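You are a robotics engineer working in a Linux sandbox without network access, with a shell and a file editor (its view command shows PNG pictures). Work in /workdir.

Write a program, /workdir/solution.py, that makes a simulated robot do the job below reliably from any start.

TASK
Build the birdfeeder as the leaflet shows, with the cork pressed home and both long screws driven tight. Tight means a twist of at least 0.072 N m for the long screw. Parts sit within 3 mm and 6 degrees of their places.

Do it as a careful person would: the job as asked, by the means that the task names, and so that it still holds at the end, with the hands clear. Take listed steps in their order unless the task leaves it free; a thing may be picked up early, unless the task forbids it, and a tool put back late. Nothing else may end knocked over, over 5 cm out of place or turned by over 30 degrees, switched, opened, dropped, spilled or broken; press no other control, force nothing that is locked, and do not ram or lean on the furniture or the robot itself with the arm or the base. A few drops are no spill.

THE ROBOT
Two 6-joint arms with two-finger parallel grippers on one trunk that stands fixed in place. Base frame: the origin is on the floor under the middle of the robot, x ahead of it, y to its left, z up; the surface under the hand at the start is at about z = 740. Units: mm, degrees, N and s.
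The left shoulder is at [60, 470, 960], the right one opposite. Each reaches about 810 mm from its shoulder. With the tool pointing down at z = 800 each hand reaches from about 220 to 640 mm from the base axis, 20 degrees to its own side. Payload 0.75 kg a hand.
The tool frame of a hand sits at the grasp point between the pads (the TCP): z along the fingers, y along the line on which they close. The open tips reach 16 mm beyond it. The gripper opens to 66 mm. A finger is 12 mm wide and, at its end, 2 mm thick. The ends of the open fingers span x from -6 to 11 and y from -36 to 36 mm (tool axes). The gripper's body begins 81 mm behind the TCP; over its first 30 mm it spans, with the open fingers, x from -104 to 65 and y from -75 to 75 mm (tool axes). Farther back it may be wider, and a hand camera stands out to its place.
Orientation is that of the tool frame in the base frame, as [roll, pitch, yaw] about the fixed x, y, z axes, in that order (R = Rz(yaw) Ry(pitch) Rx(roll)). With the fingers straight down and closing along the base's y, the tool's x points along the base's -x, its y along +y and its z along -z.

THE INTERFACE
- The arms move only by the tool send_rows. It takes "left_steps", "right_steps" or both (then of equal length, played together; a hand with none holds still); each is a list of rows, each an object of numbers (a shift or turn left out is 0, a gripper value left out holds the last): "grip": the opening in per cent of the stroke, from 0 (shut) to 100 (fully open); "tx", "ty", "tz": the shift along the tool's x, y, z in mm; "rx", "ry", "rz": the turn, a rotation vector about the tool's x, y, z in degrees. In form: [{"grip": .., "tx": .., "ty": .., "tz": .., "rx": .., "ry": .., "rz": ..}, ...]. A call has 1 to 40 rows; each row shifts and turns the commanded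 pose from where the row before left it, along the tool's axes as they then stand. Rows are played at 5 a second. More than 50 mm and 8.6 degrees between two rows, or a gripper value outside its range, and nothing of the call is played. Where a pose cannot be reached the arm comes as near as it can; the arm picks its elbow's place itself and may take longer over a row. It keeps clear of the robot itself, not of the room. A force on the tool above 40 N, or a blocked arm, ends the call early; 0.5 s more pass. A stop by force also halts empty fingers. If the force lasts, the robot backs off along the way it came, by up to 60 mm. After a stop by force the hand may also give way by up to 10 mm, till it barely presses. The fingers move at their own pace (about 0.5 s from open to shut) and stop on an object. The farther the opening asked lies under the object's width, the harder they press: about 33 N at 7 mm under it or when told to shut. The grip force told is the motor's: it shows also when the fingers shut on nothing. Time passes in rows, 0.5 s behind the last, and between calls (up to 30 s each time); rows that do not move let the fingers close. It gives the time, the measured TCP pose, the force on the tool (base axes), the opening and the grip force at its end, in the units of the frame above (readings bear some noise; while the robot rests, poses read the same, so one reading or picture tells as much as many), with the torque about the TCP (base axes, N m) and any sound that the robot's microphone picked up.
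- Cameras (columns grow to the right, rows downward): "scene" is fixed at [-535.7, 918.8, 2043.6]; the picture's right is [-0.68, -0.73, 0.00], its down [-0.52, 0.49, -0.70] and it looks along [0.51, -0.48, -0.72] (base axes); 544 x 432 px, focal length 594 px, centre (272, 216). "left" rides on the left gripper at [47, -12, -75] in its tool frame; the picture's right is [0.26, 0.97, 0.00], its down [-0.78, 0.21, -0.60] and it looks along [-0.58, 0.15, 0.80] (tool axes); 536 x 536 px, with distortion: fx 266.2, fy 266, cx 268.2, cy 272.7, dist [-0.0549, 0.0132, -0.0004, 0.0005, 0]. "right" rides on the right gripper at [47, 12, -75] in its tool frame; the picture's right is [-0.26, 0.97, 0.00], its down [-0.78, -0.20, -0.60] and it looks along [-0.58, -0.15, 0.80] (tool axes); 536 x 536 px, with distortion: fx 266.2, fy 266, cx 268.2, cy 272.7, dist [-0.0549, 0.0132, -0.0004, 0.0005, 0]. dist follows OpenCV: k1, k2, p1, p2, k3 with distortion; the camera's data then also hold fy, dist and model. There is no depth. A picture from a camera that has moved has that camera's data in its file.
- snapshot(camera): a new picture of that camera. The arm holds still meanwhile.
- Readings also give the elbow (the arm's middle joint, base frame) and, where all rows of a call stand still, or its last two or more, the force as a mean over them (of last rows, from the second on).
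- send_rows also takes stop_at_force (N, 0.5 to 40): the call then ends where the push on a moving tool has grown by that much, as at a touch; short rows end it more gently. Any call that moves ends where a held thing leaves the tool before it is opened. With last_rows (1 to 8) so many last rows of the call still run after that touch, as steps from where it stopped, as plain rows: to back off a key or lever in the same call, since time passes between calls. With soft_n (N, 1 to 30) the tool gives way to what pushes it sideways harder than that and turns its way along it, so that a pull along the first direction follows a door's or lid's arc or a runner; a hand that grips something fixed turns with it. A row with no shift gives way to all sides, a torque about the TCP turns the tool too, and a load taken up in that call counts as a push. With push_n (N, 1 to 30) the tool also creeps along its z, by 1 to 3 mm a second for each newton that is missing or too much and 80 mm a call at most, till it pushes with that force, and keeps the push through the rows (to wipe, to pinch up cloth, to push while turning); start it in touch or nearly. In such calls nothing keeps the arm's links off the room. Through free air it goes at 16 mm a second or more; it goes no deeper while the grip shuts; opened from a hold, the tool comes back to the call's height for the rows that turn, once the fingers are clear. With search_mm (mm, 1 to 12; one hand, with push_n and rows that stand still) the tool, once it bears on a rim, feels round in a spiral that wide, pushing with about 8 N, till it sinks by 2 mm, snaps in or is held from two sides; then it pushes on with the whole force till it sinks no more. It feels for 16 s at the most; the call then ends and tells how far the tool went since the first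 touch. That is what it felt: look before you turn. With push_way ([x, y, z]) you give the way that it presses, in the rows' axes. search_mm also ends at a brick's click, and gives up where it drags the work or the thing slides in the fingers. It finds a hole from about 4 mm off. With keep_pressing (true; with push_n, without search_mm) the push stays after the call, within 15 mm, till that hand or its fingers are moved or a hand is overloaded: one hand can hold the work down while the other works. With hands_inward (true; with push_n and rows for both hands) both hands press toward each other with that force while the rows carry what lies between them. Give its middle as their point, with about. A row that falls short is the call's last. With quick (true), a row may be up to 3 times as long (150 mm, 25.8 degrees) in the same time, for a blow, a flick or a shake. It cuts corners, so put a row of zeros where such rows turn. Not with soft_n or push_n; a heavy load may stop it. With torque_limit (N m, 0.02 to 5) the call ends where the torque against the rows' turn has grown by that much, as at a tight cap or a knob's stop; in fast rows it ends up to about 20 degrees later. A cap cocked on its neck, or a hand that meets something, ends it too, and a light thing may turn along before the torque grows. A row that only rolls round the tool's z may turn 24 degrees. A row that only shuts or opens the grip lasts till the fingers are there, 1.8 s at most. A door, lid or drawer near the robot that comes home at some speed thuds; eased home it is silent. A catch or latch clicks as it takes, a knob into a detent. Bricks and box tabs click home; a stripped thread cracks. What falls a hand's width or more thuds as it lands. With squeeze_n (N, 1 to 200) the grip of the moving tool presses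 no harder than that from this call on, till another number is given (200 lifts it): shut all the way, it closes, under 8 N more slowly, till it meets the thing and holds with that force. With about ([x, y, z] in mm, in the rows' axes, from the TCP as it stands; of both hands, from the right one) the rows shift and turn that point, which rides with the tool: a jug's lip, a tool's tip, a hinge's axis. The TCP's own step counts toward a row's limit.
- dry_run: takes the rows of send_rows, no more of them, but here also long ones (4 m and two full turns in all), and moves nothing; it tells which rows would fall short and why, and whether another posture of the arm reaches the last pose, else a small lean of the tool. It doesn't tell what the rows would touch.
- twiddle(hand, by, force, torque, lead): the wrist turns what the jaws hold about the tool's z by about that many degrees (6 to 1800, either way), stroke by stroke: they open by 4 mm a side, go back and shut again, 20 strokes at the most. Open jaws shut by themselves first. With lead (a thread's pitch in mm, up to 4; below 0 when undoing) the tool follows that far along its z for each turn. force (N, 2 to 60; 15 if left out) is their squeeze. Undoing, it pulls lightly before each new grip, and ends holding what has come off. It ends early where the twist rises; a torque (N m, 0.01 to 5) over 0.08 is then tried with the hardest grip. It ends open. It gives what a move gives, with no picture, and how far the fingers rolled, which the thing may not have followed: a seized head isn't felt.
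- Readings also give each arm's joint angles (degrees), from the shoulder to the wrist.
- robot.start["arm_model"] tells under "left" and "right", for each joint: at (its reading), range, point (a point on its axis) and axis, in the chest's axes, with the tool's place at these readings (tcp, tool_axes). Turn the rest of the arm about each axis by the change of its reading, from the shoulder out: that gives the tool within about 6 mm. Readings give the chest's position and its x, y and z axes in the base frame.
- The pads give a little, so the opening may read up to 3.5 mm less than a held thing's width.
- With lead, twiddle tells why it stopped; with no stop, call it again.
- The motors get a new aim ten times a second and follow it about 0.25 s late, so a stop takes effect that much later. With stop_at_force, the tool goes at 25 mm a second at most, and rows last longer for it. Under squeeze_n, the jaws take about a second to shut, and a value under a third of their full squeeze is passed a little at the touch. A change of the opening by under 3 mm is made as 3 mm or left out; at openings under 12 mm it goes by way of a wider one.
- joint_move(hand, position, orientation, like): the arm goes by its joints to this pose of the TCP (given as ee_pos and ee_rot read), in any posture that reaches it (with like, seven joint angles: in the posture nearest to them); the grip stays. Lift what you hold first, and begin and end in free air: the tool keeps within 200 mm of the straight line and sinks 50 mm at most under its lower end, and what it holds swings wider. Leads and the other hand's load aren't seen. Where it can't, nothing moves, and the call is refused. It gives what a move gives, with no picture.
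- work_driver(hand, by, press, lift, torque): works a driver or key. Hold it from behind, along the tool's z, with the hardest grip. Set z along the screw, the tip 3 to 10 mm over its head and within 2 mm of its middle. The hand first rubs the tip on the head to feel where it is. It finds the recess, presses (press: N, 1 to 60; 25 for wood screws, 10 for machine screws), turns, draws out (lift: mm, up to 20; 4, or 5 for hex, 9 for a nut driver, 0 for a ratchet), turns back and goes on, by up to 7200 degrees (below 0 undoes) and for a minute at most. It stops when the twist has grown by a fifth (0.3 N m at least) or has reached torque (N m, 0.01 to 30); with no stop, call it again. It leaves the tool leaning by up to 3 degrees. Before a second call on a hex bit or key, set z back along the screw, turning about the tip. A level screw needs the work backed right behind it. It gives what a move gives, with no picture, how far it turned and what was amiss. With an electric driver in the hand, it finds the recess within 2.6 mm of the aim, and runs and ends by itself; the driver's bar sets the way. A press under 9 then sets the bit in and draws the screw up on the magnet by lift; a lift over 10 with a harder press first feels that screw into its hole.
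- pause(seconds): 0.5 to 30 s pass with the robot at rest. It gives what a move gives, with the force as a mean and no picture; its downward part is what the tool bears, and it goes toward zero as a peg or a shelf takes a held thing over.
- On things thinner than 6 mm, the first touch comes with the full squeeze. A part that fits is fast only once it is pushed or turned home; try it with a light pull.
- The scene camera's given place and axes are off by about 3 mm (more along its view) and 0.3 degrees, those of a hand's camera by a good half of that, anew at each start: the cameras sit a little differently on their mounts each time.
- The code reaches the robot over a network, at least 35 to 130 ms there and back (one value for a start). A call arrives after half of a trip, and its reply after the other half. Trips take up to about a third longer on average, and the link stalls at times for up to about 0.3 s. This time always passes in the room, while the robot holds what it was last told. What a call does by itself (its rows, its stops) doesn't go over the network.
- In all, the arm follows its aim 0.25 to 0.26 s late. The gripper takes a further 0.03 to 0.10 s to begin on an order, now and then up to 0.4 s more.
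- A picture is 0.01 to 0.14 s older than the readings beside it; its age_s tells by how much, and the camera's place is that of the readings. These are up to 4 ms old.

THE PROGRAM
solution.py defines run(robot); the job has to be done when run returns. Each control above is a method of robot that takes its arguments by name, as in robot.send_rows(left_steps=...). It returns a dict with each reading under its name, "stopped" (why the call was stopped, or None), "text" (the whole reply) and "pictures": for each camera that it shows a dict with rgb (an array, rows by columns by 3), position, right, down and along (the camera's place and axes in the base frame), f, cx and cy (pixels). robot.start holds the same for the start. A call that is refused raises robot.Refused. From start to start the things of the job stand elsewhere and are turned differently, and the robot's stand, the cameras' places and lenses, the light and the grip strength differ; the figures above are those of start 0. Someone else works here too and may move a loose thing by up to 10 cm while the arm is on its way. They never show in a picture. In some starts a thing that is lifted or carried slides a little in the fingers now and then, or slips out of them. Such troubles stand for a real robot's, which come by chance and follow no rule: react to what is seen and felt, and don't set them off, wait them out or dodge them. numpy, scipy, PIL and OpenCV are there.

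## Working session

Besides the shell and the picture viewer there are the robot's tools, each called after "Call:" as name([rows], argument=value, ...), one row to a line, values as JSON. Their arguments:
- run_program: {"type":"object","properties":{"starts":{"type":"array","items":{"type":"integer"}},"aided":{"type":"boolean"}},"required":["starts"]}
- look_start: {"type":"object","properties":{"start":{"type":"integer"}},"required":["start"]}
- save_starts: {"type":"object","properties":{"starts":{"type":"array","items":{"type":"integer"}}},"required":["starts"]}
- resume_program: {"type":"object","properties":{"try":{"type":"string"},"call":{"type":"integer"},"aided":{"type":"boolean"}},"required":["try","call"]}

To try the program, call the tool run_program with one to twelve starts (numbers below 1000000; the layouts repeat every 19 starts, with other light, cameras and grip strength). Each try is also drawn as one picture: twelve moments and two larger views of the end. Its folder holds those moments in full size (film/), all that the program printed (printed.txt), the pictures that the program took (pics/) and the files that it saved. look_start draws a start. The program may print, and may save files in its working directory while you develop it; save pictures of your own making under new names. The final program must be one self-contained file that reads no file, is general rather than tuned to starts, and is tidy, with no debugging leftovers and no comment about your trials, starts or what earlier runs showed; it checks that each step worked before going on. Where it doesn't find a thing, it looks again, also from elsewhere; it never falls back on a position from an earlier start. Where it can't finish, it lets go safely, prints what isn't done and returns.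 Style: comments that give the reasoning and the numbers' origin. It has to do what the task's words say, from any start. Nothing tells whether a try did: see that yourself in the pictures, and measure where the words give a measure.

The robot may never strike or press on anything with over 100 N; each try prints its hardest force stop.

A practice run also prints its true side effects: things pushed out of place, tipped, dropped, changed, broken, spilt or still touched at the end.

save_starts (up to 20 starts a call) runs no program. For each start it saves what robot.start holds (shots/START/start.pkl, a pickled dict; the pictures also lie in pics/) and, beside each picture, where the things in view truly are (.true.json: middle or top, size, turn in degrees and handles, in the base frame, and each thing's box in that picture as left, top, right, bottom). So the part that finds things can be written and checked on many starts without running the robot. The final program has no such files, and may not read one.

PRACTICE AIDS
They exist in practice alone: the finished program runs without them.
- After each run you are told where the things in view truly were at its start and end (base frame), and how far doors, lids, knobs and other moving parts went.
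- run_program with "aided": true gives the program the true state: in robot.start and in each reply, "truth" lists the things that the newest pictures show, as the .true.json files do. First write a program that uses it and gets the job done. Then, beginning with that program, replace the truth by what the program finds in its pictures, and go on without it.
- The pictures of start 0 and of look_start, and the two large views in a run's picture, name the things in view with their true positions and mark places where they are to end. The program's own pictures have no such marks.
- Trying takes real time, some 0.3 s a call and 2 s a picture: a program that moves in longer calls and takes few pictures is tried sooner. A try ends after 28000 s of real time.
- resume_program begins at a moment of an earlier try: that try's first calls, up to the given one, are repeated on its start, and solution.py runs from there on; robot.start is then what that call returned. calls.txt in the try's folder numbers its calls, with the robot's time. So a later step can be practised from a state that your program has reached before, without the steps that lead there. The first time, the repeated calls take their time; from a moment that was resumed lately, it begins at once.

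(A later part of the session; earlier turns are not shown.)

Call:
run_program(starts=[165,166,167,168,169,170,171,172,173,174,175,180], aided=true)

```text
start 165: the program ran to its end; ended at 1234 s after 516 calls; force stops 0; side effects: none; picture: runs/056_start165/film.png
truly, at the start (base frame, mm): feeder base middle [473.0, -37.0, 754.0], turned 101.0 degrees; seed wedge middle [296.0, 30.0, 756.0], turned -96.0 degrees; feeder gable middle [605.0, 326.0, 790.0], turned -97.0 degrees; clear pane middle [460.0, 215.0, 782.0], turned -90.0 degrees; feeder perch middle [229.0, 250.0, 746.0], turned -95.0 degrees; feeder gable middle [436.0, 354.0, 790.0], turned -91.0 degrees; clear pane middle [520.0, 215.0, 782.0], turned -90.0 degrees; feeder perch middle [381.0, 217.0, 746.0], turned -97.0 degrees; green feeder roof middle [295.0, -336.0, 761.0], turned -93.0 degrees; feeder hanger middle [447.0, -276.0, 771.0], turned -97.0 degrees; filler cork middle [253.0, -65.0, 752.0], turned -87.0 degrees; long screw middle [530.0, -210.0, 812.0], turned -90.0 degrees; long screw middle [530.0, -260.0, 812.0], turned -90.0 degrees; electric cross screwdriver middle [529.0, -383.0, 899.0], turned -90.0 degrees; way bar (green end pushed in: it drives in; red: o middle [524.0, -383.0, 848.0], slid to 5.0 (shut -5.0, open 5.0); cross screwdriver middle [530.0, -466.0, 841.0], turned -90.0 degrees
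truly, at the end (base frame, mm): feeder base middle [341.0, -162.0, 754.0], turned 87.0 degrees; seed wedge middle [341.0, -162.0, 772.0], turned -93.0 degrees; feeder gable middle [345.0, -87.0, 806.0], turned -93.0 degrees; feeder perch middle [436.0, -166.0, 756.0], turned -93.0 degrees; feeder gable middle [338.0, -237.0, 806.0], turned 87.0 degrees; clear pane middle [305.0, -160.0, 812.0], turned -93.0 degrees; feeder perch middle [247.0, -157.0, 756.0], turned -93.0 degrees; green feeder roof middle [341.0, -162.0, 853.0], turned -93.0 degrees; feeder hanger middle [342.0, -162.0, 905.0], turned -93.0 degrees; filler cork middle [341.0, -162.0, 874.0], turned -90.0 degrees; long screw middle [345.0, -87.0, 815.0], turned -87.0 degrees; long screw middle [338.0, -237.0, 815.0], turned -100.0 degrees; electric cross screwdriver middle [531.0, -383.0, 899.0], turned -90.0 degrees; cross screwdriver middle [530.0, -466.0, 841.0], turned -90.0 degrees; way bar (green end pushed in: it drives in; red: o middle [526.0, -383.0, 849.0], slid to 5.0 (shut -5.0, open 5.0); electric cross screwdriver shaft middle [530.0, -383.0, 795.0], turned to -4682.8 degrees (shut 0.0, open 360.0)
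truly, parts that move: way bar (green end pushed in: it drives in; red: o slides from -5 (shut) to 5 (open) mm: 5 at the start, 5 to 5 on the way, 5 at the end; electric cross screwdriver shaft turns from 0 (shut) to 360 (open) degrees: 0 at the start, -4682.8 to 0 on the way, -4682.8 at the end
The birdfeeder is built.
calls 516 sim 1234 real 2114 cpu 120 MB 374

start 166: the program ran to its end; ended at 1250 s after 521 calls; force stops 0; side effects: none; picture: runs/056_start166/film.png
truly, at the start (base frame, mm): feeder base middle [429.0, -16.0, 754.0], turned -81.0 degrees; seed wedge middle [247.0, -9.0, 756.0], turned -103.0 degrees; feeder gable middle [532.0, 421.0, 790.0], turned -55.0 degrees; clear pane middle [460.0, 215.0, 782.0], turned -90.0 degrees; feeder perch middle [250.0, 210.0, 746.0], turned -73.0 degrees; feeder gable middle [264.0, 389.0, 790.0], turned -87.0 degrees; clear pane middle [520.0, 215.0, 782.0], turned -90.0 degrees; feeder perch middle [379.0, 245.0, 746.0], turned -91.0 degrees; green feeder roof middle [303.0, -339.0, 761.0], turned -97.0 degrees; feeder hanger middle [446.0, -258.0, 771.0], turned -83.0 degrees; filler cork middle [592.0, 11.0, 752.0], turned -2.0 degrees; long screw middle [530.0, -210.0, 812.0], turned -90.0 degrees; long screw middle [530.0, -260.0, 812.0], turned -90.0 degrees; electric cross screwdriver middle [529.0, -382.0, 899.0], turned -90.0 degrees; cross screwdriver middle [530.0, -466.0, 841.0], turned -90.0 degrees
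truly, at the end (base frame, mm): feeder base middle [334.0, -168.0, 754.0], turned -93.0 degrees; seed wedge middle [333.0, -167.0, 772.0], turned -93.0 degrees; feeder gable middle [338.0, -93.0, 806.0], turned -93.0 degrees; feeder perch middle [428.0, -172.0, 756.0], turned 87.0 degrees; feeder gable middle [331.0, -242.0, 806.0], turned 87.0 degrees; clear pane middle [298.0, -165.0, 812.0], turned -93.0 degrees; feeder perch middle [240.0, -162.0, 756.0], turned -93.0 degrees; green feeder roof middle [335.0, -167.0, 853.0], turned -93.0 degrees; feeder hanger middle [335.0, -167.0, 905.0], turned 87.0 degrees; filler cork middle [335.0, -167.0, 874.0], turned -5.0 degrees; long screw middle [337.0, -93.0, 815.0], turned -133.0 degrees; long screw middle [330.0, -243.0, 815.0], turned 137.0 degrees; electric cross screwdriver middle [533.0, -383.0, 899.0], turned -90.0 degrees; cross screwdriver middle [530.0, -466.0, 841.0], turned -90.0 degrees; way bar (green end pushed in: it drives in; red: o middle [527.0, -383.0, 849.0], slid to 5.0 (shut -5.0, open 5.0); electric cross screwdriver shaft middle [530.0, -383.0, 795.0], turned to -4698.2 degrees (shut 0.0, open 360.0)
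truly, parts that move: way bar (green end pushed in: it drives in; red: o slides from -5 (shut) to 5 (open) mm: 5 at the start, 5 to 5 on the way, 5 at the end; electric cross screwdriver shaft turns from 0 (shut) to 360 (open) degrees: 0 at the start, -4698.2 to 0 on the way, -4698.2 at the end
The birdfeeder is built.
calls 521 sim 1250 real 2249 cpu 111 MB 386

start 167: the program ran to its end; ended at 1347 s after 560 calls; force stops 0; side effects: none; picture: runs/056_start167/film.png
truly, at the start (base frame, mm): feeder base middle [537.0, 51.0, 754.0], turned -4.0 degrees; seed wedge middle [289.0, 132.0, 756.0], turned -87.0 degrees; feeder gable middle [651.0, 432.0, 790.0], turned -80.0 degrees; clear pane middle [510.0, 315.0, 782.0], turned -90.0 degrees; feeder perch middle [275.0, 340.0, 746.0], turned -89.0 degrees; feeder gable middle [509.0, 474.0, 790.0], turned -100.0 degrees; clear pane middle [570.0, 315.0, 782.0], turned -90.0 degrees; feeder perch middle [445.0, 295.0, 746.0], turned -94.0 degrees; green feeder roof middle [365.0, -224.0, 761.0], turned -92.0 degrees; feeder hanger middle [512.0, -234.0, 771.0], turned 85.0 degrees; filler cork middle [363.0, -7.0, 752.0], turned -125.0 degrees; long screw middle [580.0, -110.0, 812.0], turned -90.0 degrees; long screw middle [580.0, -160.0, 812.0], turned -90.0 degrees; electric cross screwdriver middle [579.0, -282.0, 899.0], turned -90.0 degrees; electric cross screwdriver shaft middle [580.0, -282.0, 795.0], turned to 0.0 degrees (shut 0.0, open 360.0); cross screwdriver middle [580.0, -366.0, 841.0], turned -90.0 degrees
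truly, at the end (base frame, mm): feeder base middle [336.0, -155.0, 754.0], turned 89.0 degrees; seed wedge middle [336.0, -154.0, 772.0], turned -91.0 degrees; feeder gable middle [337.0, -79.0, 806.0], turned -91.0 degrees; feeder perch middle [431.0, -155.0, 756.0], turned -91.0 degrees; feeder gable middle [334.0, -229.0, 806.0], turned 89.0 degrees; clear pane middle [301.0, -153.0, 812.0], turned -91.0 degrees; feeder perch middle [242.0, -152.0, 756.0], turned -91.0 degrees; green feeder roof middle [335.0, -154.0, 853.0], turned -91.0 degrees; feeder hanger middle [337.0, -154.0, 905.0], turned -91.0 degrees; filler cork middle [335.0, -154.0, 874.0], turned -126.0 degrees; long screw middle [338.0, -80.0, 815.0], turned -124.0 degrees; long screw middle [335.0, -230.0, 815.0], turned 171.0 degrees; cross screwdriver middle [580.0, -366.0, 841.0], turned -90.0 degrees; electric cross screwdriver middle [579.0, -284.0, 899.0], turned -91.0 degrees; way bar (green end pushed in: it drives in; red: o middle [574.0, -283.0, 848.0], slid to 5.0 (shut -5.0, open 5.0); electric cross screwdriver shaft middle [580.0, -283.0, 795.0], turned to -4844.2 degrees (shut 0.0, open 360.0)
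truly, parts that move: electric cross screwdriver shaft turns from 0 (shut) to 360 (open) degrees: 0 at the start, -4844.2 to 0 on the way, -4844.2 at the end; way bar (green end pushed in: it drives in; red: o slides from -5 (shut) to 5 (open) mm: 5 at the start, 5 to 5 on the way, 5 at the end
the roof: the right arm was stopped: stopped in row 11 (right hand): the held thing left the tool; the commanded pose is now the measured one
The birdfeeder is built.
calls 560 sim 1347 real 2340 cpu 131 MB 388

start 168: the program ran to its end; ended at 1387 s after 598 calls; force stops 0; side effects: none; picture: runs/056_start168/film.png
truly, at the start (base frame, mm): feeder base middle [508.0, 32.0, 754.0], turned -96.0 degrees; seed wedge middle [324.0, -26.0, 756.0], turned -58.0 degrees; feeder gable middle [566.0, 476.0, 790.0], turned -120.0 degrees; clear pane middle [510.0, 265.0, 782.0], turned -90.0 degrees; feeder perch middle [295.0, 291.0, 746.0], turned -96.0 degrees; feeder gable middle [382.0, 471.0, 790.0], turned -89.0 degrees; clear pane middle [570.0, 265.0, 782.0], turned -90.0 degrees; feeder perch middle [431.0, 274.0, 746.0], turned -95.0 degrees; green feeder roof middle [346.0, -261.0, 761.0], turned -94.0 degrees; feeder hanger middle [649.0, -198.0, 771.0], turned -115.0 degrees; filler cork middle [493.0, -221.0, 752.0], turned -66.0 degrees; long screw middle [580.0, -160.0, 812.0], turned -90.0 degrees; long screw middle [580.0, -210.0, 812.0], turned -90.0 degrees; electric cross screwdriver middle [579.0, -332.0, 899.0], turned -90.0 degrees; way bar (green end pushed in: it drives in; red: o middle [574.0, -332.0, 848.0], slid to 5.0 (shut -5.0, open 5.0); electric cross screwdriver shaft middle [580.0, -332.0, 795.0], turned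 to 0.0 degrees (shut 0.0, open 360.0)
truly, at the end (base frame, mm): feeder base middle [342.0, -159.0, 754.0], turned -92.0 degrees; seed wedge middle [342.0, -160.0, 772.0], turned -92.0 degrees; feeder gable middle [345.0, -84.0, 806.0], turned -92.0 degrees; feeder perch middle [436.0, -161.0, 756.0], turned 88.0 degrees; feeder gable middle [340.0, -234.0, 806.0], turned 88.0 degrees; clear pane middle [306.0, -157.0, 812.0], turned -92.0 degrees; feeder perch middle [248.0, -155.0, 756.0], turned -92.0 degrees; green feeder roof middle [341.0, -159.0, 853.0], turned -92.0 degrees; feeder hanger middle [341.0, -159.0, 905.0], turned -92.0 degrees; filler cork middle [341.0, -159.0, 874.0], turned -37.0 degrees; long screw middle [339.0, -234.0, 815.0], turned -134.0 degrees; long screw middle [344.0, -84.0, 815.0], turned -133.0 degrees; cross screwdriver middle [580.0, -416.0, 841.0], turned -90.0 degrees; electric cross screwdriver middle [578.0, -332.0, 899.0], turned -91.0 degrees; way bar (green end pushed in: it drives in; red: o middle [574.0, -332.0, 848.0], slid to 5.0 (shut -5.0, open 5.0); electric cross screwdriver shaft middle [580.0, -333.0, 795.0], turned to -4668.7 degrees (shut 0.0, open 360.0)
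truly, parts that move: way bar (green end pushed in: it drives in; red: o slides from -5 (shut) to 5 (open) mm: 5 at the start, 5 to 5 on the way, 5 at the end; electric cross screwdriver shaft turns from 0 (shut) to 360 (open) degrees: 0 at the start, -4668.7 to 0 on the way, -4668.7 at the end
The birdfeeder is built.
calls 598 sim 1387 real 2415 cpu 140 MB 375

start 169: the program ran to its end; ended at 1223 s after 525 calls; force stops 0; side effects: none; picture: runs/056_start169/film.png
truly, at the start (base frame, mm): feeder base middle [531.0, 47.0, 754.0], turned 86.0 degrees; seed wedge middle [307.0, 53.0, 756.0], turned -64.0 degrees; feeder gable middle [589.0, 406.0, 790.0], turned -65.0 degrees; clear pane middle [460.0, 265.0, 782.0], turned -90.0 degrees; feeder perch middle [220.0, 287.0, 746.0], turned -93.0 degrees; feeder gable middle [382.0, 448.0, 790.0], turned -115.0 degrees; clear pane middle [520.0, 265.0, 782.0], turned -90.0 degrees; feeder perch middle [393.0, 301.0, 746.0], turned -80.0 degrees; green feeder roof middle [301.0, -242.0, 761.0], turned -92.0 degrees; feeder hanger middle [447.0, -173.0, 771.0], turned -116.0 degrees; filler cork middle [375.0, -49.0, 752.0], turned -91.0 degrees; long screw middle [530.0, -160.0, 812.0], turned -90.0 degrees; long screw middle [530.0, -210.0, 812.0], turned -90.0 degrees; electric cross screwdriver middle [529.0, -333.0, 899.0], turned -90.0 degrees; cross screwdriver middle [530.0, -416.0, 841.0], turned -90.0 degrees
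truly, at the end (base frame, mm): feeder base middle [342.0, -166.0, 754.0], turned 90.0 degrees; seed wedge middle [341.0, -165.0, 772.0], turned -90.0 degrees; feeder gable middle [342.0, -91.0, 806.0], turned -91.0 degrees; feeder perch middle [436.0, -166.0, 756.0], turned -90.0 degrees; feeder gable middle [341.0, -241.0, 806.0], turned 89.0 degrees; clear pane middle [305.0, -165.0, 812.0], turned -90.0 degrees; feeder perch middle [247.0, -164.0, 756.0], turned -90.0 degrees; green feeder roof middle [341.0, -165.0, 853.0], turned -91.0 degrees; feeder hanger middle [341.0, -165.0, 905.0], turned -91.0 degrees; filler cork middle [341.0, -165.0, 874.0], turned -30.0 degrees; long screw middle [342.0, -91.0, 815.0], turned -156.0 degrees; long screw middle [341.0, -241.0, 815.0], turned -129.0 degrees; cross screwdriver middle [530.0, -416.0, 841.0], turned -90.0 degrees; electric cross screwdriver middle [528.0, -333.0, 899.0], turned -90.0 degrees; way bar (green end pushed in: it drives in; red: o middle [524.0, -333.0, 848.0], slid to 5.0 (shut -5.0, open 5.0); electric cross screwdriver shaft middle [529.0, -333.0, 795.0], turned to -4662.5 degrees (shut 0.0, open 360.0)
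truly, parts that move: electric cross screwdriver shaft turns from 0 (shut) to 360 (open) degrees: 0 at the start, -4662.5 to 0 on the way, -4662.5 at the end; way bar (green end pushed in: it drives in; red: o slides from -5 (shut) to 5 (open) mm: 5 at the start, 5 to 5 on the way, 5 at the end
The birdfeeder is built.
calls 525 sim 1223 real 2104 cpu 113 MB 386

start 170: the program ran to its end; ended at 1332 s after 551 calls; force stops 0; side effects: none; picture: runs/056_start170/film.png
truly, at the start (base frame, mm): feeder base middle [429.0, 10.0, 754.0], turned -114.0 degrees; seed wedge middle [245.0, 53.0, 756.0], turned -87.0 degrees; feeder gable middle [395.0, 445.0, 790.0], turned -56.0 degrees; clear pane middle [410.0, 265.0, 782.0], turned -90.0 degrees; feeder perch middle [205.0, 301.0, 746.0], turned -86.0 degrees; feeder gable middle [281.0, 486.0, 790.0], turned -95.0 degrees; clear pane middle [470.0, 265.0, 782.0], turned -90.0 degrees; feeder perch middle [333.0, 305.0, 746.0], turned -91.0 degrees; green feeder roof middle [266.0, -302.0, 761.0], turned -102.0 degrees; feeder hanger middle [416.0, -241.0, 771.0], turned -95.0 degrees; filler cork middle [245.0, -129.0, 752.0], turned -18.0 degrees; long screw middle [480.0, -160.0, 812.0], turned -90.0 degrees; long screw middle [480.0, -210.0, 812.0], turned -90.0 degrees; electric cross screwdriver middle [479.0, -333.0, 899.0], turned -90.0 degrees; way bar (green end pushed in: it drives in; red: o middle [474.0, -333.0, 848.0], slid to 5.0 (shut -5.0, open 5.0); electric cross screwdriver shaft middle [480.0, -333.0, 795.0], turned to 0.0 degrees (shut 0.0, open 360.0)
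truly, at the end (base frame, mm): feeder base middle [337.0, -159.0, 754.0], turned -91.0 degrees; seed wedge middle [337.0, -159.0, 772.0], turned 89.0 degrees; feeder gable middle [339.0, -84.0, 806.0], turned -91.0 degrees; feeder perch middle [243.0, -157.0, 756.0], turned -91.0 degrees; feeder gable middle [336.0, -234.0, 806.0], turned 89.0 degrees; clear pane middle [301.0, -158.0, 812.0], turned -91.0 degrees; feeder perch middle [431.0, -160.0, 756.0], turned -91.0 degrees; green feeder roof middle [338.0, -158.0, 853.0], turned 89.0 degrees; feeder hanger middle [338.0, -158.0, 905.0], turned -91.0 degrees; filler cork middle [338.0, -158.0, 874.0], turned -23.0 degrees; long screw middle [338.0, -85.0, 815.0], turned 126.0 degrees; long screw middle [335.0, -235.0, 815.0], turned -140.0 degrees; cross screwdriver middle [480.0, -416.0, 841.0], turned -90.0 degrees; electric cross screwdriver middle [478.0, -330.0, 899.0], turned -90.0 degrees; way bar (green end pushed in: it drives in; red: o middle [474.0, -331.0, 848.0], slid to 5.0 (shut -5.0, open 5.0); electric cross screwdriver shaft middle [480.0, -332.0, 795.0], turned to -5071.2 degrees (shut 0.0, open 360.0)
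truly, parts that move: way bar (green end pushed in: it drives in; red: o slides from -5 (shut) to 5 (open) mm: 5 at the start, 5 to 5 on the way, 5 at the end; electric cross screwdriver shaft turns from 0 (shut) to 360 (open) degrees: 0 at the start, -5071.2 to 0 on the way, -5071.2 at the end
The birdfeeder is built.
calls 551 sim 1332 real 2321 cpu 122 MB 386

start 171: the program ran to its end; ended at 1300 s after 544 calls; force stops 0; side effects: none; picture: runs/056_start171/film.png
truly, at the start (base frame, mm): feeder base middle [447.0, 30.0, 754.0], turned -104.0 degrees; seed wedge middle [261.0, 10.0, 756.0], turned -78.0 degrees; feeder gable middle [453.0, 395.0, 790.0], turned -99.0 degrees; clear pane middle [410.0, 265.0, 782.0], turned -90.0 degrees; feeder perch middle [215.0, 283.0, 746.0], turned -91.0 degrees; feeder gable middle [261.0, 479.0, 790.0], turned -115.0 degrees; clear pane middle [470.0, 265.0, 782.0], turned -90.0 degrees; feeder perch middle [368.0, 313.0, 746.0], turned -92.0 degrees; green feeder roof middle [255.0, -278.0, 761.0], turned -84.0 degrees; feeder hanger middle [411.0, -225.0, 771.0], turned -105.0 degrees; filler cork middle [216.0, 136.0, 752.0], turned 28.0 degrees; long screw middle [480.0, -160.0, 812.0], turned -90.0 degrees; long screw middle [480.0, -210.0, 812.0], turned -90.0 degrees; electric cross screwdriver middle [479.0, -333.0, 899.0], turned -90.0 degrees; way bar (green end pushed in: it drives in; red: o middle [474.0, -333.0, 848.0], slid to 5.0 (shut -5.0, open 5.0); cross screwdriver middle [480.0, -416.0, 841.0], turned -90.0 degrees
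truly, at the end (base frame, mm): feeder base middle [342.0, -162.0, 754.0], turned -91.0 degrees; seed wedge middle [342.0, -162.0, 772.0], turned -91.0 degrees; feeder gable middle [343.0, -86.0, 806.0], turned -91.0 degrees; feeder perch middle [247.0, -160.0, 756.0], turned -91.0 degrees; feeder gable middle [341.0, -236.0, 806.0], turned 89.0 degrees; clear pane middle [306.0, -161.0, 812.0], turned -91.0 degrees; feeder perch middle [436.0, -162.0, 756.0], turned 89.0 degrees; green feeder roof middle [342.0, -162.0, 853.0], turned -91.0 degrees; feeder hanger middle [342.0, -160.0, 905.0], turned -91.0 degrees; filler cork middle [342.0, -162.0, 874.0], turned 58.0 degrees; long screw middle [342.0, -87.0, 815.0], turned -139.0 degrees; long screw middle [341.0, -237.0, 815.0], turned -131.0 degrees; electric cross screwdriver middle [477.0, -335.0, 899.0], turned -90.0 degrees; cross screwdriver middle [480.0, -416.0, 841.0], turned -90.0 degrees; electric cross screwdriver shaft middle [480.0, -333.0, 795.0], turned to -4706.6 degrees (shut 0.0, open 360.0)
truly, parts that move: way bar (green end pushed in: it drives in; red: o slides from -5 (shut) to 5 (open) mm: 5 at the start, 5 to 5 on the way, 5 at the end; electric cross screwdriver shaft turns from 0 (shut) to 360 (open) degrees: 0 at the start, -4706.6 to 0 on the way, -4706.6 at the end
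The birdfeeder is built.
calls 544 sim 1300 real 2289 cpu 128 MB 383

start 172: the program ran to its end; ended at 1220 s after 520 calls; force stops 0; side effects: none; picture: runs/056_start172/film.png
truly, at the start (base frame, mm): feeder base middle [467.0, 62.0, 754.0], turned 90.0 degrees; seed wedge middle [246.0, 108.0, 756.0], turned -82.0 degrees; feeder gable middle [495.0, 433.0, 790.0], turned -121.0 degrees; clear pane middle [460.0, 265.0, 782.0], turned -90.0 degrees; feeder perch middle [261.0, 302.0, 746.0], turned -89.0 degrees; feeder gable middle [364.0, 489.0, 790.0], turned -107.0 degrees; clear pane middle [520.0, 265.0, 782.0], turned -90.0 degrees; feeder perch middle [390.0, 338.0, 746.0], turned -88.0 degrees; green feeder roof middle [312.0, -206.0, 761.0], turned -90.0 degrees; feeder hanger middle [444.0, -233.0, 771.0], turned -96.0 degrees; filler cork middle [489.0, -102.0, 752.0], turned 147.0 degrees; long screw middle [530.0, -160.0, 812.0], turned -90.0 degrees; long screw middle [530.0, -210.0, 812.0], turned -90.0 degrees; electric cross screwdriver middle [529.0, -332.0, 899.0], turned -90.0 degrees; leaflet middle [749.0, 279.0, 873.0], turned -100.0 degrees; cross screwdriver middle [530.0, -416.0, 841.0], turned -90.0 degrees
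truly, at the end (base frame, mm): feeder base middle [349.0, -161.0, 754.0], turned 90.0 degrees; seed wedge middle [348.0, -161.0, 772.0], turned 90.0 degrees; feeder gable middle [349.0, -86.0, 806.0], turned -90.0 degrees; feeder perch middle [254.0, -161.0, 756.0], turned -90.0 degrees; feeder gable middle [349.0, -236.0, 806.0], turned 90.0 degrees; clear pane middle [312.0, -161.0, 812.0], turned -90.0 degrees; feeder perch middle [443.0, -160.0, 756.0], turned -90.0 degrees; green feeder roof middle [349.0, -160.0, 853.0], turned -90.0 degrees; feeder hanger middle [349.0, -161.0, 905.0], turned 90.0 degrees; filler cork middle [349.0, -160.0, 874.0], turned -154.0 degrees; long screw middle [348.0, -86.0, 815.0], turned -79.0 degrees; long screw middle [349.0, -236.0, 815.0], turned -129.0 degrees; cross screwdriver middle [530.0, -416.0, 841.0], turned -90.0 degrees; electric cross screwdriver middle [528.0, -330.0, 899.0], turned -91.0 degrees; way bar (green end pushed in: it drives in; red: o middle [524.0, -331.0, 848.0], slid to 5.0 (shut -5.0, open 5.0); electric cross screwdriver shaft middle [530.0, -332.0, 795.0], turned to -5358.6 degrees (shut 0.0, open 360.0)
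truly, parts that move: electric cross screwdriver shaft turns from 0 (shut) to 360 (open) degrees: 0 at the start, -5358.6 to 0 on the way, -5358.6 at the end; way bar (green end pushed in: it drives in; red: o slides from -5 (shut) to 5 (open) mm: 5 at the start, 5 to 5 on the way, 5 at the end
The birdfeeder is built.
calls 520 sim 1220 real 2175 cpu 111 MB 374

start 173: the program ran to its end; ended at 1319 s after 532 calls; force stops 0; side effects: none; picture: runs/056_start173/film.png
truly, at the start (base frame, mm): feeder base middle [532.0, 33.0, 754.0], turned -82.0 degrees; seed wedge middle [254.0, -25.0, 756.0], turned -67.0 degrees; feeder gable middle [478.0, 474.0, 790.0], turned -70.0 degrees; clear pane middle [460.0, 265.0, 782.0], turned -90.0 degrees; feeder perch middle [246.0, 269.0, 746.0], turned -81.0 degrees; feeder gable middle [337.0, 467.0, 790.0], turned -120.0 degrees; clear pane middle [520.0, 265.0, 782.0], turned -90.0 degrees; feeder perch middle [349.0, 290.0, 756.0], turned -90.0 degrees; green feeder roof middle [308.0, -235.0, 761.0], turned -86.0 degrees; feeder hanger middle [467.0, -261.0, 771.0], turned -95.0 degrees; filler cork middle [592.0, -157.0, 752.0], turned -120.0 degrees; long screw middle [530.0, -160.0, 812.0], turned -90.0 degrees; long screw middle [530.0, -210.0, 812.0], turned -90.0 degrees; electric cross screwdriver middle [529.0, -333.0, 899.0], turned -90.0 degrees; way bar (green end pushed in: it drives in; red: o middle [524.0, -333.0, 848.0], slid to 5.0 (shut -5.0, open 5.0); cross screwdriver middle [530.0, -416.0, 841.0], turned -90.0 degrees
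truly, at the end (base frame, mm): feeder base middle [339.0, -160.0, 754.0], turned -91.0 degrees; seed wedge middle [339.0, -159.0, 772.0], turned -91.0 degrees; feeder gable middle [340.0, -84.0, 806.0], turned -91.0 degrees; feeder perch middle [245.0, -158.0, 756.0], turned -91.0 degrees; feeder gable middle [339.0, -234.0, 806.0], turned 89.0 degrees; clear pane middle [303.0, -159.0, 812.0], turned -91.0 degrees; feeder perch middle [434.0, -160.0, 756.0], turned -91.0 degrees; green feeder roof middle [339.0, -159.0, 853.0], turned -91.0 degrees; feeder hanger middle [339.0, -159.0, 905.0], turned 89.0 degrees; filler cork middle [339.0, -159.0, 874.0], turned -61.0 degrees; long screw middle [340.0, -85.0, 815.0], turned -130.0 degrees; long screw middle [339.0, -235.0, 815.0], turned -130.0 degrees; cross screwdriver middle [530.0, -416.0, 841.0], turned -90.0 degrees; electric cross screwdriver middle [533.0, -330.0, 899.0], turned -91.0 degrees; way bar (green end pushed in: it drives in; red: o middle [526.0, -331.0, 849.0], slid to 5.0 (shut -5.0, open 5.0); electric cross screwdriver shaft middle [530.0, -332.0, 795.0], turned to -4665.9 degrees (shut 0.0, open 360.0)
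truly, parts that move: way bar (green end pushed in: it drives in; red: o slides from -5 (shut) to 5 (open) mm: 5 at the start, 5 to 5 on the way, 5 at the end; electric cross screwdriver shaft turns from 0 (shut) to 360 (open) degrees: 0 at the start, -4665.9 to 0 on the way, -4665.9 at the end
The birdfeeder is built.
calls 532 sim 1319 real 2155 cpu 132 MB 385

start 174: the program ran to its end; ended at 1569 s after 626 calls; force stops 0; side effects: none; picture: runs/056_start174/film.png
truly, at the start (base frame, mm): feeder base middle [498.0, -21.0, 754.0], turned -175.0 degrees; seed wedge middle [408.0, 261.0, 756.0], turned -102.0 degrees; feeder gable middle [512.0, 352.0, 790.0], turned -63.0 degrees; clear pane middle [460.0, 215.0, 782.0], turned -90.0 degrees; feeder perch middle [239.0, 136.0, 746.0], turned -105.0 degrees; feeder gable middle [392.0, 377.0, 790.0], turned -83.0 degrees; clear pane middle [520.0, 215.0, 782.0], turned -90.0 degrees; feeder perch middle [349.0, 240.0, 756.0], turned -90.0 degrees; green feeder roof middle [367.0, -282.0, 761.0], turned -108.0 degrees; feeder hanger middle [671.0, -225.0, 771.0], turned -89.0 degrees; filler cork middle [258.0, -112.0, 752.0], turned -75.0 degrees; long screw middle [530.0, -210.0, 812.0], turned -90.0 degrees; long screw middle [530.0, -260.0, 812.0], turned -90.0 degrees; electric cross screwdriver middle [529.0, -383.0, 899.0], turned -90.0 degrees; cross screwdriver middle [530.0, -466.0, 841.0], turned -90.0 degrees
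truly, at the end (base frame, mm): feeder base middle [333.0, -158.0, 754.0], turned -92.0 degrees; seed wedge middle [333.0, -157.0, 772.0], turned 88.0 degrees; feeder gable middle [336.0, -83.0, 806.0], turned -92.0 degrees; feeder perch middle [239.0, -154.0, 756.0], turned -92.0 degrees; feeder gable middle [331.0, -233.0, 806.0], turned 88.0 degrees; clear pane middle [297.0, -156.0, 812.0], turned -92.0 degrees; feeder perch middle [427.0, -161.0, 756.0], turned -92.0 degrees; green feeder roof middle [334.0, -157.0, 853.0], turned 88.0 degrees; feeder hanger middle [334.0, -157.0, 905.0], turned -92.0 degrees; filler cork middle [334.0, -157.0, 874.0], turned -80.0 degrees; long screw middle [336.0, -83.0, 815.0], turned 126.0 degrees; long screw middle [330.0, -233.0, 815.0], turned -168.0 degrees; electric cross screwdriver middle [529.0, -385.0, 899.0], turned -90.0 degrees; cross screwdriver middle [530.0, -466.0, 841.0], turned -90.0 degrees; way bar (green end pushed in: it drives in; red: o middle [524.0, -384.0, 848.0], slid to 5.0 (shut -5.0, open 5.0); electric cross screwdriver shaft middle [530.0, -383.0, 795.0], turned to -9348.6 degrees (shut 0.0, open 360.0)
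truly, parts that move: way bar (green end pushed in: it drives in; red: o slides from -5 (shut) to 5 (open) mm: 5 at the start, 5 to 5 on the way, 5 at the end; electric cross screwdriver shaft turns from 0 (shut) to 360 (open) degrees: 0 at the start, -9348.6 to 0 on the way, -9348.6 at the end
The birdfeeder is built.
calls 626 sim 1569 real 2611 cpu 161 MB 383

start 175: the program ran to its end; ended at 1285 s after 519 calls; force stops 0; side effects: none; picture: runs/056_start175/film.png
truly, at the start (base frame, mm): feeder base middle [511.0, 14.0, 754.0], turned 29.0 degrees; seed wedge middle [309.0, 90.0, 756.0], turned -73.0 degrees; feeder gable middle [456.0, 488.0, 790.0], turned -81.0 degrees; clear pane middle [510.0, 265.0, 782.0], turned -90.0 degrees; feeder perch middle [341.0, 290.0, 756.0], turned -90.0 degrees; feeder gable middle [335.0, 442.0, 790.0], turned -61.0 degrees; clear pane middle [570.0, 265.0, 782.0], turned -90.0 degrees; feeder perch middle [463.0, 290.0, 746.0], turned -88.0 degrees; green feeder roof middle [340.0, -278.0, 761.0], turned -92.0 degrees; feeder hanger middle [465.0, -258.0, 771.0], turned -96.0 degrees; filler cork middle [322.0, -8.0, 752.0], turned -100.0 degrees; long screw middle [580.0, -160.0, 812.0], turned -90.0 degrees; long screw middle [580.0, -210.0, 812.0], turned -90.0 degrees; electric cross screwdriver middle [579.0, -333.0, 899.0], turned -90.0 degrees; way bar (green end pushed in: it drives in; red: o middle [574.0, -333.0, 848.0], slid to 5.0 (shut -5.0, open 5.0); electric cross screwdriver shaft middle [580.0, -333.0, 795.0], turned to 0.0 degrees (shut 0.0, open 360.0)
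truly, at the end (base frame, mm): feeder base middle [333.0, -164.0, 754.0], turned 88.0 degrees; seed wedge middle [333.0, -163.0, 772.0], turned -92.0 degrees; feeder gable middle [336.0, -89.0, 806.0], turned -92.0 degrees; feeder perch middle [239.0, -160.0, 756.0], turned -92.0 degrees; feeder gable middle [331.0, -239.0, 806.0], turned 88.0 degrees; clear pane middle [298.0, -162.0, 812.0], turned -92.0 degrees; feeder perch middle [428.0, -166.0, 756.0], turned -92.0 degrees; green feeder roof middle [333.0, -163.0, 853.0], turned -92.0 degrees; feeder hanger middle [333.0, -163.0, 905.0], turned -92.0 degrees; filler cork middle [333.0, -163.0, 874.0], turned -97.0 degrees; long screw middle [336.0, -89.0, 815.0], turned -154.0 degrees; long screw middle [331.0, -239.0, 815.0], turned -140.0 degrees; electric cross screwdriver middle [578.0, -335.0, 899.0], turned -91.0 degrees; cross screwdriver middle [580.0, -416.0, 841.0], turned -90.0 degrees; way bar (green end pushed in: it drives in; red: o middle [574.0, -334.0, 848.0], slid to 5.0 (shut -5.0, open 5.0); electric cross screwdriver shaft middle [580.0, -333.0, 795.0], turned to -4832.6 degrees (shut 0.0, open 360.0)
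truly, parts that move: way bar (green end pushed in: it drives in; red: o slides from -5 (shut) to 5 (open) mm: 5 at the start, 5 to 5 on the way, 5 at the end; electric cross screwdriver shaft turns from 0 (shut) to 360 (open) degrees: 0 at the start, -4832.6 to 0 on the way, -4832.6 at the end
The birdfeeder is built.
calls 519 sim 1285 real 2146 cpu 127 MB 372

start 180: the program ran to its end; ended at 1192 s after 510 calls; force stops 0; side effects: feeder pane is still touched; picture: runs/056_start180/film.png
truly, at the start (base frame, mm): feeder base middle [366.0, -57.0, 754.0], turned -94.0 degrees; seed wedge middle [198.0, 43.0, 756.0], turned -91.0 degrees; feeder gable middle [414.0, 361.0, 790.0], turned -69.0 degrees; clear pane middle [410.0, 215.0, 782.0], turned -90.0 degrees; feeder perch middle [188.0, 228.0, 746.0], turned -92.0 degrees; feeder gable middle [259.0, 395.0, 790.0], turned -65.0 degrees; clear pane middle [470.0, 215.0, 782.0], turned -90.0 degrees; feeder perch middle [323.0, 230.0, 746.0], turned -92.0 degrees; green feeder roof middle [251.0, -312.0, 761.0], turned -89.0 degrees; feeder hanger middle [408.0, -365.0, 771.0], turned -74.0 degrees; filler cork middle [418.0, -236.0, 752.0], turned -179.0 degrees; long screw middle [480.0, -210.0, 812.0], turned -90.0 degrees; long screw middle [480.0, -260.0, 812.0], turned -90.0 degrees; electric cross screwdriver middle [479.0, -382.0, 899.0], turned -90.0 degrees; way bar (green end pushed in: it drives in; red: o middle [474.0, -382.0, 848.0], slid to 5.0 (shut -5.0, open 5.0); cross screwdriver middle [480.0, -466.0, 841.0], turned -90.0 degrees
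truly, at the end (base frame, mm): feeder base middle [351.0, -6.0, 754.0], turned -91.0 degrees; seed wedge middle [351.0, -6.0, 772.0], turned -91.0 degrees; feeder gable middle [352.0, 77.0, 807.0], turned -91.0 degrees; clear pane middle [410.0, 215.0, 782.0], turned -90.0 degrees; feeder perch middle [257.0, -5.0, 756.0], turned -91.0 degrees; feeder gable middle [349.0, -80.0, 806.0], turned 89.0 degrees; clear pane middle [314.0, -4.0, 924.0], turned -91.0 degrees; feeder perch middle [445.0, -8.0, 756.0], turned 89.0 degrees; green feeder roof middle [251.0, -312.0, 761.0], turned -89.0 degrees; feeder hanger middle [408.0, -365.0, 771.0], turned -74.0 degrees; filler cork middle [418.0, -236.0, 752.0], turned -179.0 degrees; long screw middle [480.0, -210.0, 812.0], turned -90.0 degrees; long screw middle [480.0, -260.0, 812.0], turned -90.0 degrees; electric cross screwdriver middle [479.0, -382.0, 899.0], turned -90.0 degrees; cross screwdriver middle [480.0, -466.0, 841.0], turned -90.0 degrees
truly, parts that move: way bar (green end pushed in: it drives in; red: o slides from -5 (shut) to 5 (open) mm: 5 at the start, 5 to 5 on the way, 5 at the end; electric cross screwdriver shaft turns from 0 (shut) to 360 (open) degrees: 0 at the start, 0 to 0 on the way, 0 at the end
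the pane: the pane does not go in
the pane: the pane does not go in
the pane: the pane does not go in
the pane: the pane does not go in
the pane: the pane does not go in
the pane: the pane does not go in
the pane: the pane does not go in
the pane: the pane does not go in
stopped by cfg
calls 510 sim 1192 real 2356 cpu 203 MB 386
```

```bash
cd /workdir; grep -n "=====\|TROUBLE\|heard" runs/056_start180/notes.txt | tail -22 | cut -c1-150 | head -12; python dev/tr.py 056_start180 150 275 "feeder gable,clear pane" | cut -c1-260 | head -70
```

```text
76: 86  234 ===== the perch
108:116  306 ===== the perch
126:141  383 ===== the perch
160:173  450 ===== the gable
186:197  494 ===== the gable
212:227  569 ===== the pane
276:270  675 TROUBLE the pane the pane does not go in
277:271  678 ===== the pane
334:306  753 TROUBLE the pane the pane does not go in
335:307  755 ===== the pane
393:341  829 TROUBLE the pane the pane does not go in
394:342  832 ===== the pane
150 send  || 
151 send grip perch 10.40 [-0.45 1.11 1.69 -0.33 0. -0.14] 
153 snap  see l perch MOVED 172 > 248 [ 0.38 -0.28 0.49 0.06 -2.51 -0.39];  slide perch 126 121 [-6. -0.] 
160 snap  slide perch 335 352 [-6. -0.];  off [ 6. -8.8 30.9 0.2 2.3 0.1] sd [1.13 0.14 0.33 2.24 0.29 0.14] 
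163 snap  slide perch 330 355 [-6. -0.];  off [-11.46 -5.64 18.08 -0. 2.57 0.72] sd [0.35 0.1 0.21 2.24 0.15 0.09] 
167 snap  slide perch 185 176 [-10. -0.];  off [-0.65 -0.49 0.66 -0.01 -0.04 0. ] sd [0.31 0.09 0.21 2.23 0.14 0.08];  splay 0.00 
173 snap  slide perch 349 333 [-10. -0.]; seated? perch [0.04 0.1 0.06] [ 0.01 -0.05 0.03 -0. -0.01 -0.02]; seated? perch [0.04 0.1 0.06] [ 0.01 -0.05 0.03 -0. -0.01 -0.02]; ===== 
175 snap  slide gable 187 99 [0. 6.] 
178 snap  slide gable 187 88 [0. 6.] 
180 send grip gable 17.50 [-1.63 -1.31 0.11 0.14 -0.32 -0.13] 
183 send  || fee(-76 -0 96 y1 t0)
184 snap  || fee(-75 -0 96 y1 t0)
185 snap  off [ 0.8 0.8 30.5 -0.2 0. 0.3] sd [0.22 0.17 0.15 0.13 0.14 0.09] 
186 send  || fee(-74 1 81 y1 t5)
188 snap  off [-1.57 -2.16 15.7 -4.01 3.02 -0.05] sd [0.17 0.13 0.12 0.1 0.11 0.07] 
189 send  || fee(-76 -0 66 y1 t1)
191 snap  off [ 0.07 0.94 0.13 0.06 -0.39 -0.01] sd [0.16 0.12 0.12 0.09 0.1 0.07];  splay 0.00 
193 send  || fee(-75 -0 66 y0 t0)
197 snap seated? gable [0.1 0.46 0.33] [ 0.04 0.48 -0.07 -0.23 0.22 -0.05]; seated? gable [0.1 0.46 0.33] [ 0.04 0.48 -0.07 -0.23 0.22 -0.05]; ===== the gable; plan gable left cos 
199 snap  slide gable 303 120 [-0. -6.] 
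201 snap  slide gable 349 87 [-0. -6.] 
204 send grip gable 17.50 [ 0.13 0.18 -0.35 0.22 -0.03 -0.25] 
211 send  || fee(-75 -0 66 y0 t0) fee(74 0 95 y0 t0)
212 send  || fee(-75 -0 66 y0 t0) fee(74 0 93 y0 t0)
213 send  || fee(-75 -0 66 y0 t0) fee(75 1 95 y0 t0)
215 snap  off [ 0.3 -0.1 28.9 0.1 -0.2 -0.1] sd [0.21 0.2 0.18 0.14 0.12 0.07] 
216 send  || fee(-75 -0 66 y0 t0) fee(75 0 83 y0 t5)
218 snap  off [-3.13 -2.97 17.13 -4.11 3.09 -0.11] sd [0.17 0.16 0.14 0.11 0.1 0.05] 
219 send  || fee(-74 1 66 y0 t0) fee(75 1 67 y0 t1)
221 snap  see lr gable MOVED 128 > 420 [-0.39 2.24 0.17 1.52 0.35 -0.6 ];  off [ 0.05 0.61 1.06 1.14 0.17 -0.11] sd [0.31 0.26 0.14 0.19 0.19 0.09];  splay 0.00 
222 send  || fee(-74 1 66 y0 t0) fee(75 1 68 y0 t1)
223 send  || fee(-74 1 66 y0 t0) fee(75 0 66 y0 t0)
227 snap seated? gable [0.17 0.03 0.18] [0.14 0.03 0.08 0.1 0.11 0.04]; seated? gable [0.17 0.03 0.18] [0.14 0.03 0.08 0.1 0.11 0.04]; ===== the pane; plan pane left cost 0.29 gra 
231 snap  see l pane MOVED 275 > 443 [-4.14 1.6 2.09 -1.35 -0.8 0.08] 
235 send grip pane 1.90 [ 0.11 -0.69 0.26 0.12 -0.04 0.03] 
238 send  || fee(-74 1 66 y0 t0) fee(75 0 66 y0 t0) cle(-4 -36 165 y0 t1)
241 snap  off [ 0.1 -0.3 93.2 -0.1 0.7 -0.1] sd [0.31 0.14 0.22 0.09 0.23 0.11] 
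242 send  || fee(-74 1 66 y0 t0) fee(75 0 66 y0 t0) cle(2 -39 156 y0 t5)
244 snap  off [-9.1 2.8 84. -0.2 5.5 0.1] sd [0.25 0.12 0.17 0.08 0.16 0.09] 
245 send  || fee(-82 -0 67 y0 t9) fee(75 0 66 y0 t0) cle(-5 -37 128 y0 t0)
247 snap  see lr gable MOVED 145 > 310 [-0.05 -0.58 0.47 0.35 -8.38 -0.06];  off [ 1.6 0.4 55.3 -0.1 -0.4 0. ] sd [0.21 0.1 0.16 0.07 0.14 0.08];  splay 8.02 
248 send  || fee(-82 -0 67 y0 t9) fee(75 0 66 y0 t0) cle(-4 -37 153 y0 t0)
249 join  || fee(-82 -0 67 y0 t9) fee(75 0 66 y0 t0) cle(-5 -37 153 y0 t0)
250 send  || fee(-82 -0 67 y0 t9) fee(75 0 66 y0 t0) cle(-9 -40 158 y0 t6)
252 snap  off [ 8.9 3.2 85.6 -0.2 -5.6 0.2] sd [0.2 0.11 0.15 0.07 0.13 0.07] 
253 send  || fee(-82 -0 67 y0 t9) fee(75 -1 66 y0 t0) cle(-4 -37 130 y0 t0)
255 snap  see lr gable MOVED 307 > 443 [-0.11 0.35 -0.02 -0.12 -0.24 -0.03];  see lr pane MOVED 405 > 498 [ 4.1 0.15 -0.09 0.02 0.33 0.19];  off [ 4.2 0.5 57.3 -0. 0.4 0.2] sd [0. 
256 send  || fee(-82 -0 67 y0 t9) fee(75 -1 66 y0 t0) cle(-4 -37 154 y0 t0)
257 send  || fee(-82 -0 67 y0 t9) fee(75 -1 66 y0 t0) cle(7 -40 157 y0 t5)
258 snap  || fee(-82 -0 67 y0 t9) fee(75 -1 66 y0 t0) cle(8 -40 157 y0 t5)
259 snap  off [-10. 3.5 85.2 -0.1 5.7 0.2] sd [0.18 0.12 0.16 0.09 0.16 0.08] 
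260 send  || fee(-82 -0 67 y0 t9) fee(75 0 66 y0 t0) cle(-0 -36 130 y0 t0)
262 snap  off [ 1.2 0.2 57.2 -0.1 -0.1 -0. ] sd [0.15 0.1 0.15 0.08 0.14 0.07];  splay 8.85 
263 send  || fee(-82 -0 67 y0 t9) fee(75 0 66 y0 t0) cle(-0 -36 153 y0 t0)
264 send  || fee(-82 -0 67 y0 t9) fee(75 0 66 y0 t0) cle(-4 -40 158 y0 t6)
266 snap  off [ 8.3 3.3 86.2 -0.3 -5.7 0. ] sd [0.14 0.1 0.15 0.07 0.12 0.06] 
267 send  || fee(-82 -0 67 y0 t9) fee(75 -1 66 y0 t0) cle(1 -37 129 y0 t0)
269 snap  off [ 0.3 0.2 56.9 -0.1 -0.1 0.1] sd [0.12 0.09 0.14 0.06 0.11 0.06];  splay 8.91 || fee(-82 -0 67 y0 t9) fee(75 -1 66 y0 t0) cle(1 -36 129 y0 t0)
270 send TROUBLE the pane the pane does not go in || fee(-82 -0 67 y0 t9) fee(75 -1 66 y0 t0) cle(1 -36 152 y0 t0)
271 send ===== the pane; plan pane left cost 0.37 grasp [0. 0. 0.] goal [307.7 -4.9 778.5] 89.29 0 || fee(-82 -0 67 y0 t9) fee(75 -1 66 y0 t0) cle(2 -35 185 y0 t0)
272 join  || fee(-82 -0 67 y0 t9) fee(75 -1 66 y0 t0) cle(3 -35 184 y0 t1)
273 send  || fee(-82 -0 67 y0 t9) fee(75 -1 66 y0 t0) cle(1 -36 165 y0 t0)
275 snap  off [-0.2 -0.3 92.5 -0.2 -0.2 0. ] sd [0.12 0.1 0.14 0.06 0.1 0.05] 
```

```bash
cd /workdir && sed -n '212,250p' runs/056_start180/notes.txt | grep -v "base\|gable" | cut -c1-150; python dev/ov.py 056_start180 231,233,240,241 370 both
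```

```text
227  569 ===== the pane
227  569 plan pane left cost 0.29 grasp [0. 0. 0.]  goal [307.8 -4.8 778.5] 89.31 0
231  587   see l pane rack  804 [ 0.46 -0.13 0.6 -0.  0.03 -0.03]
231  587   see l pane MOVED 275 > 443 [-4.14 1.6  2.09 -1.35 -0.8  0.08]
233  591   see l pane rack  532 [-0.01 -0.12 0.24 0.02 0.04 0. ]
233  591   see l pane  382 [-0.18 -0.22 0.07 -0.08 0.64 0.09]
233  591   settle [-0.26 0.18 0.08]
234  594   settle [-0.3 -0.6 -0.62]
235  595 grip pane 1.90 [ 0.11 -0.69 0.26 0.12 -0.04 0.03]
237  598   see l pane  298 [ 0.21 -0.23 -1.18 -0.25 -0.6 -0.09]
238  605 watch right 12 [1.1 1.15 1.27]
241  608   see lr pane  460 [-0.38 0.03 -0.4  0.08 0.82 -0.03]
241  608   off [ 0.1 -0.3 93.2 -0.1 0.7 -0.1] sd [0.31 0.14 0.22 0.09 0.23 0.11]
244  613   see lr pane  432 [ 0.04 0.02 -0.06 0.03 0.04 -0.02]
244  613   off [-9.1 2.8 84. -0.2 5.5 0.1] sd [0.25 0.12 0.17 0.08 0.16 0.09]
244  613   settle [ 0.51 -0.22 -0.95]
247  622   see lr pane  438 [-0.02 -0.01 -0.01 -0.  -0.01 -0.03]
247  622   off [ 1.6 0.4 55.3 -0.1 -0.4 0. ] sd [0.21 0.1 0.16 0.07 0.14 0.08]
247  622   splay 8.02
252  631   see lr pane  443 [-0.01 -0.  0.02 0.01 -0.03 -0.02]
252  631   off [ 8.9 3.2 85.6 -0.2 -5.6 0.2] sd [0.2 0.11 0.15 0.07 0.13 0.07]
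252  631   settle [ 0.14 -0.05 0.62]
255  639   see lr pane MOVED 405 > 498 [ 4.1  0.15 -0.09 0.02 0.33 0.19]
255  639   off [ 4.2 0.5 57.3 -0.  0.4 0.2] sd [0.24 0.14 0.23 0.12 0.25 0.11]
```

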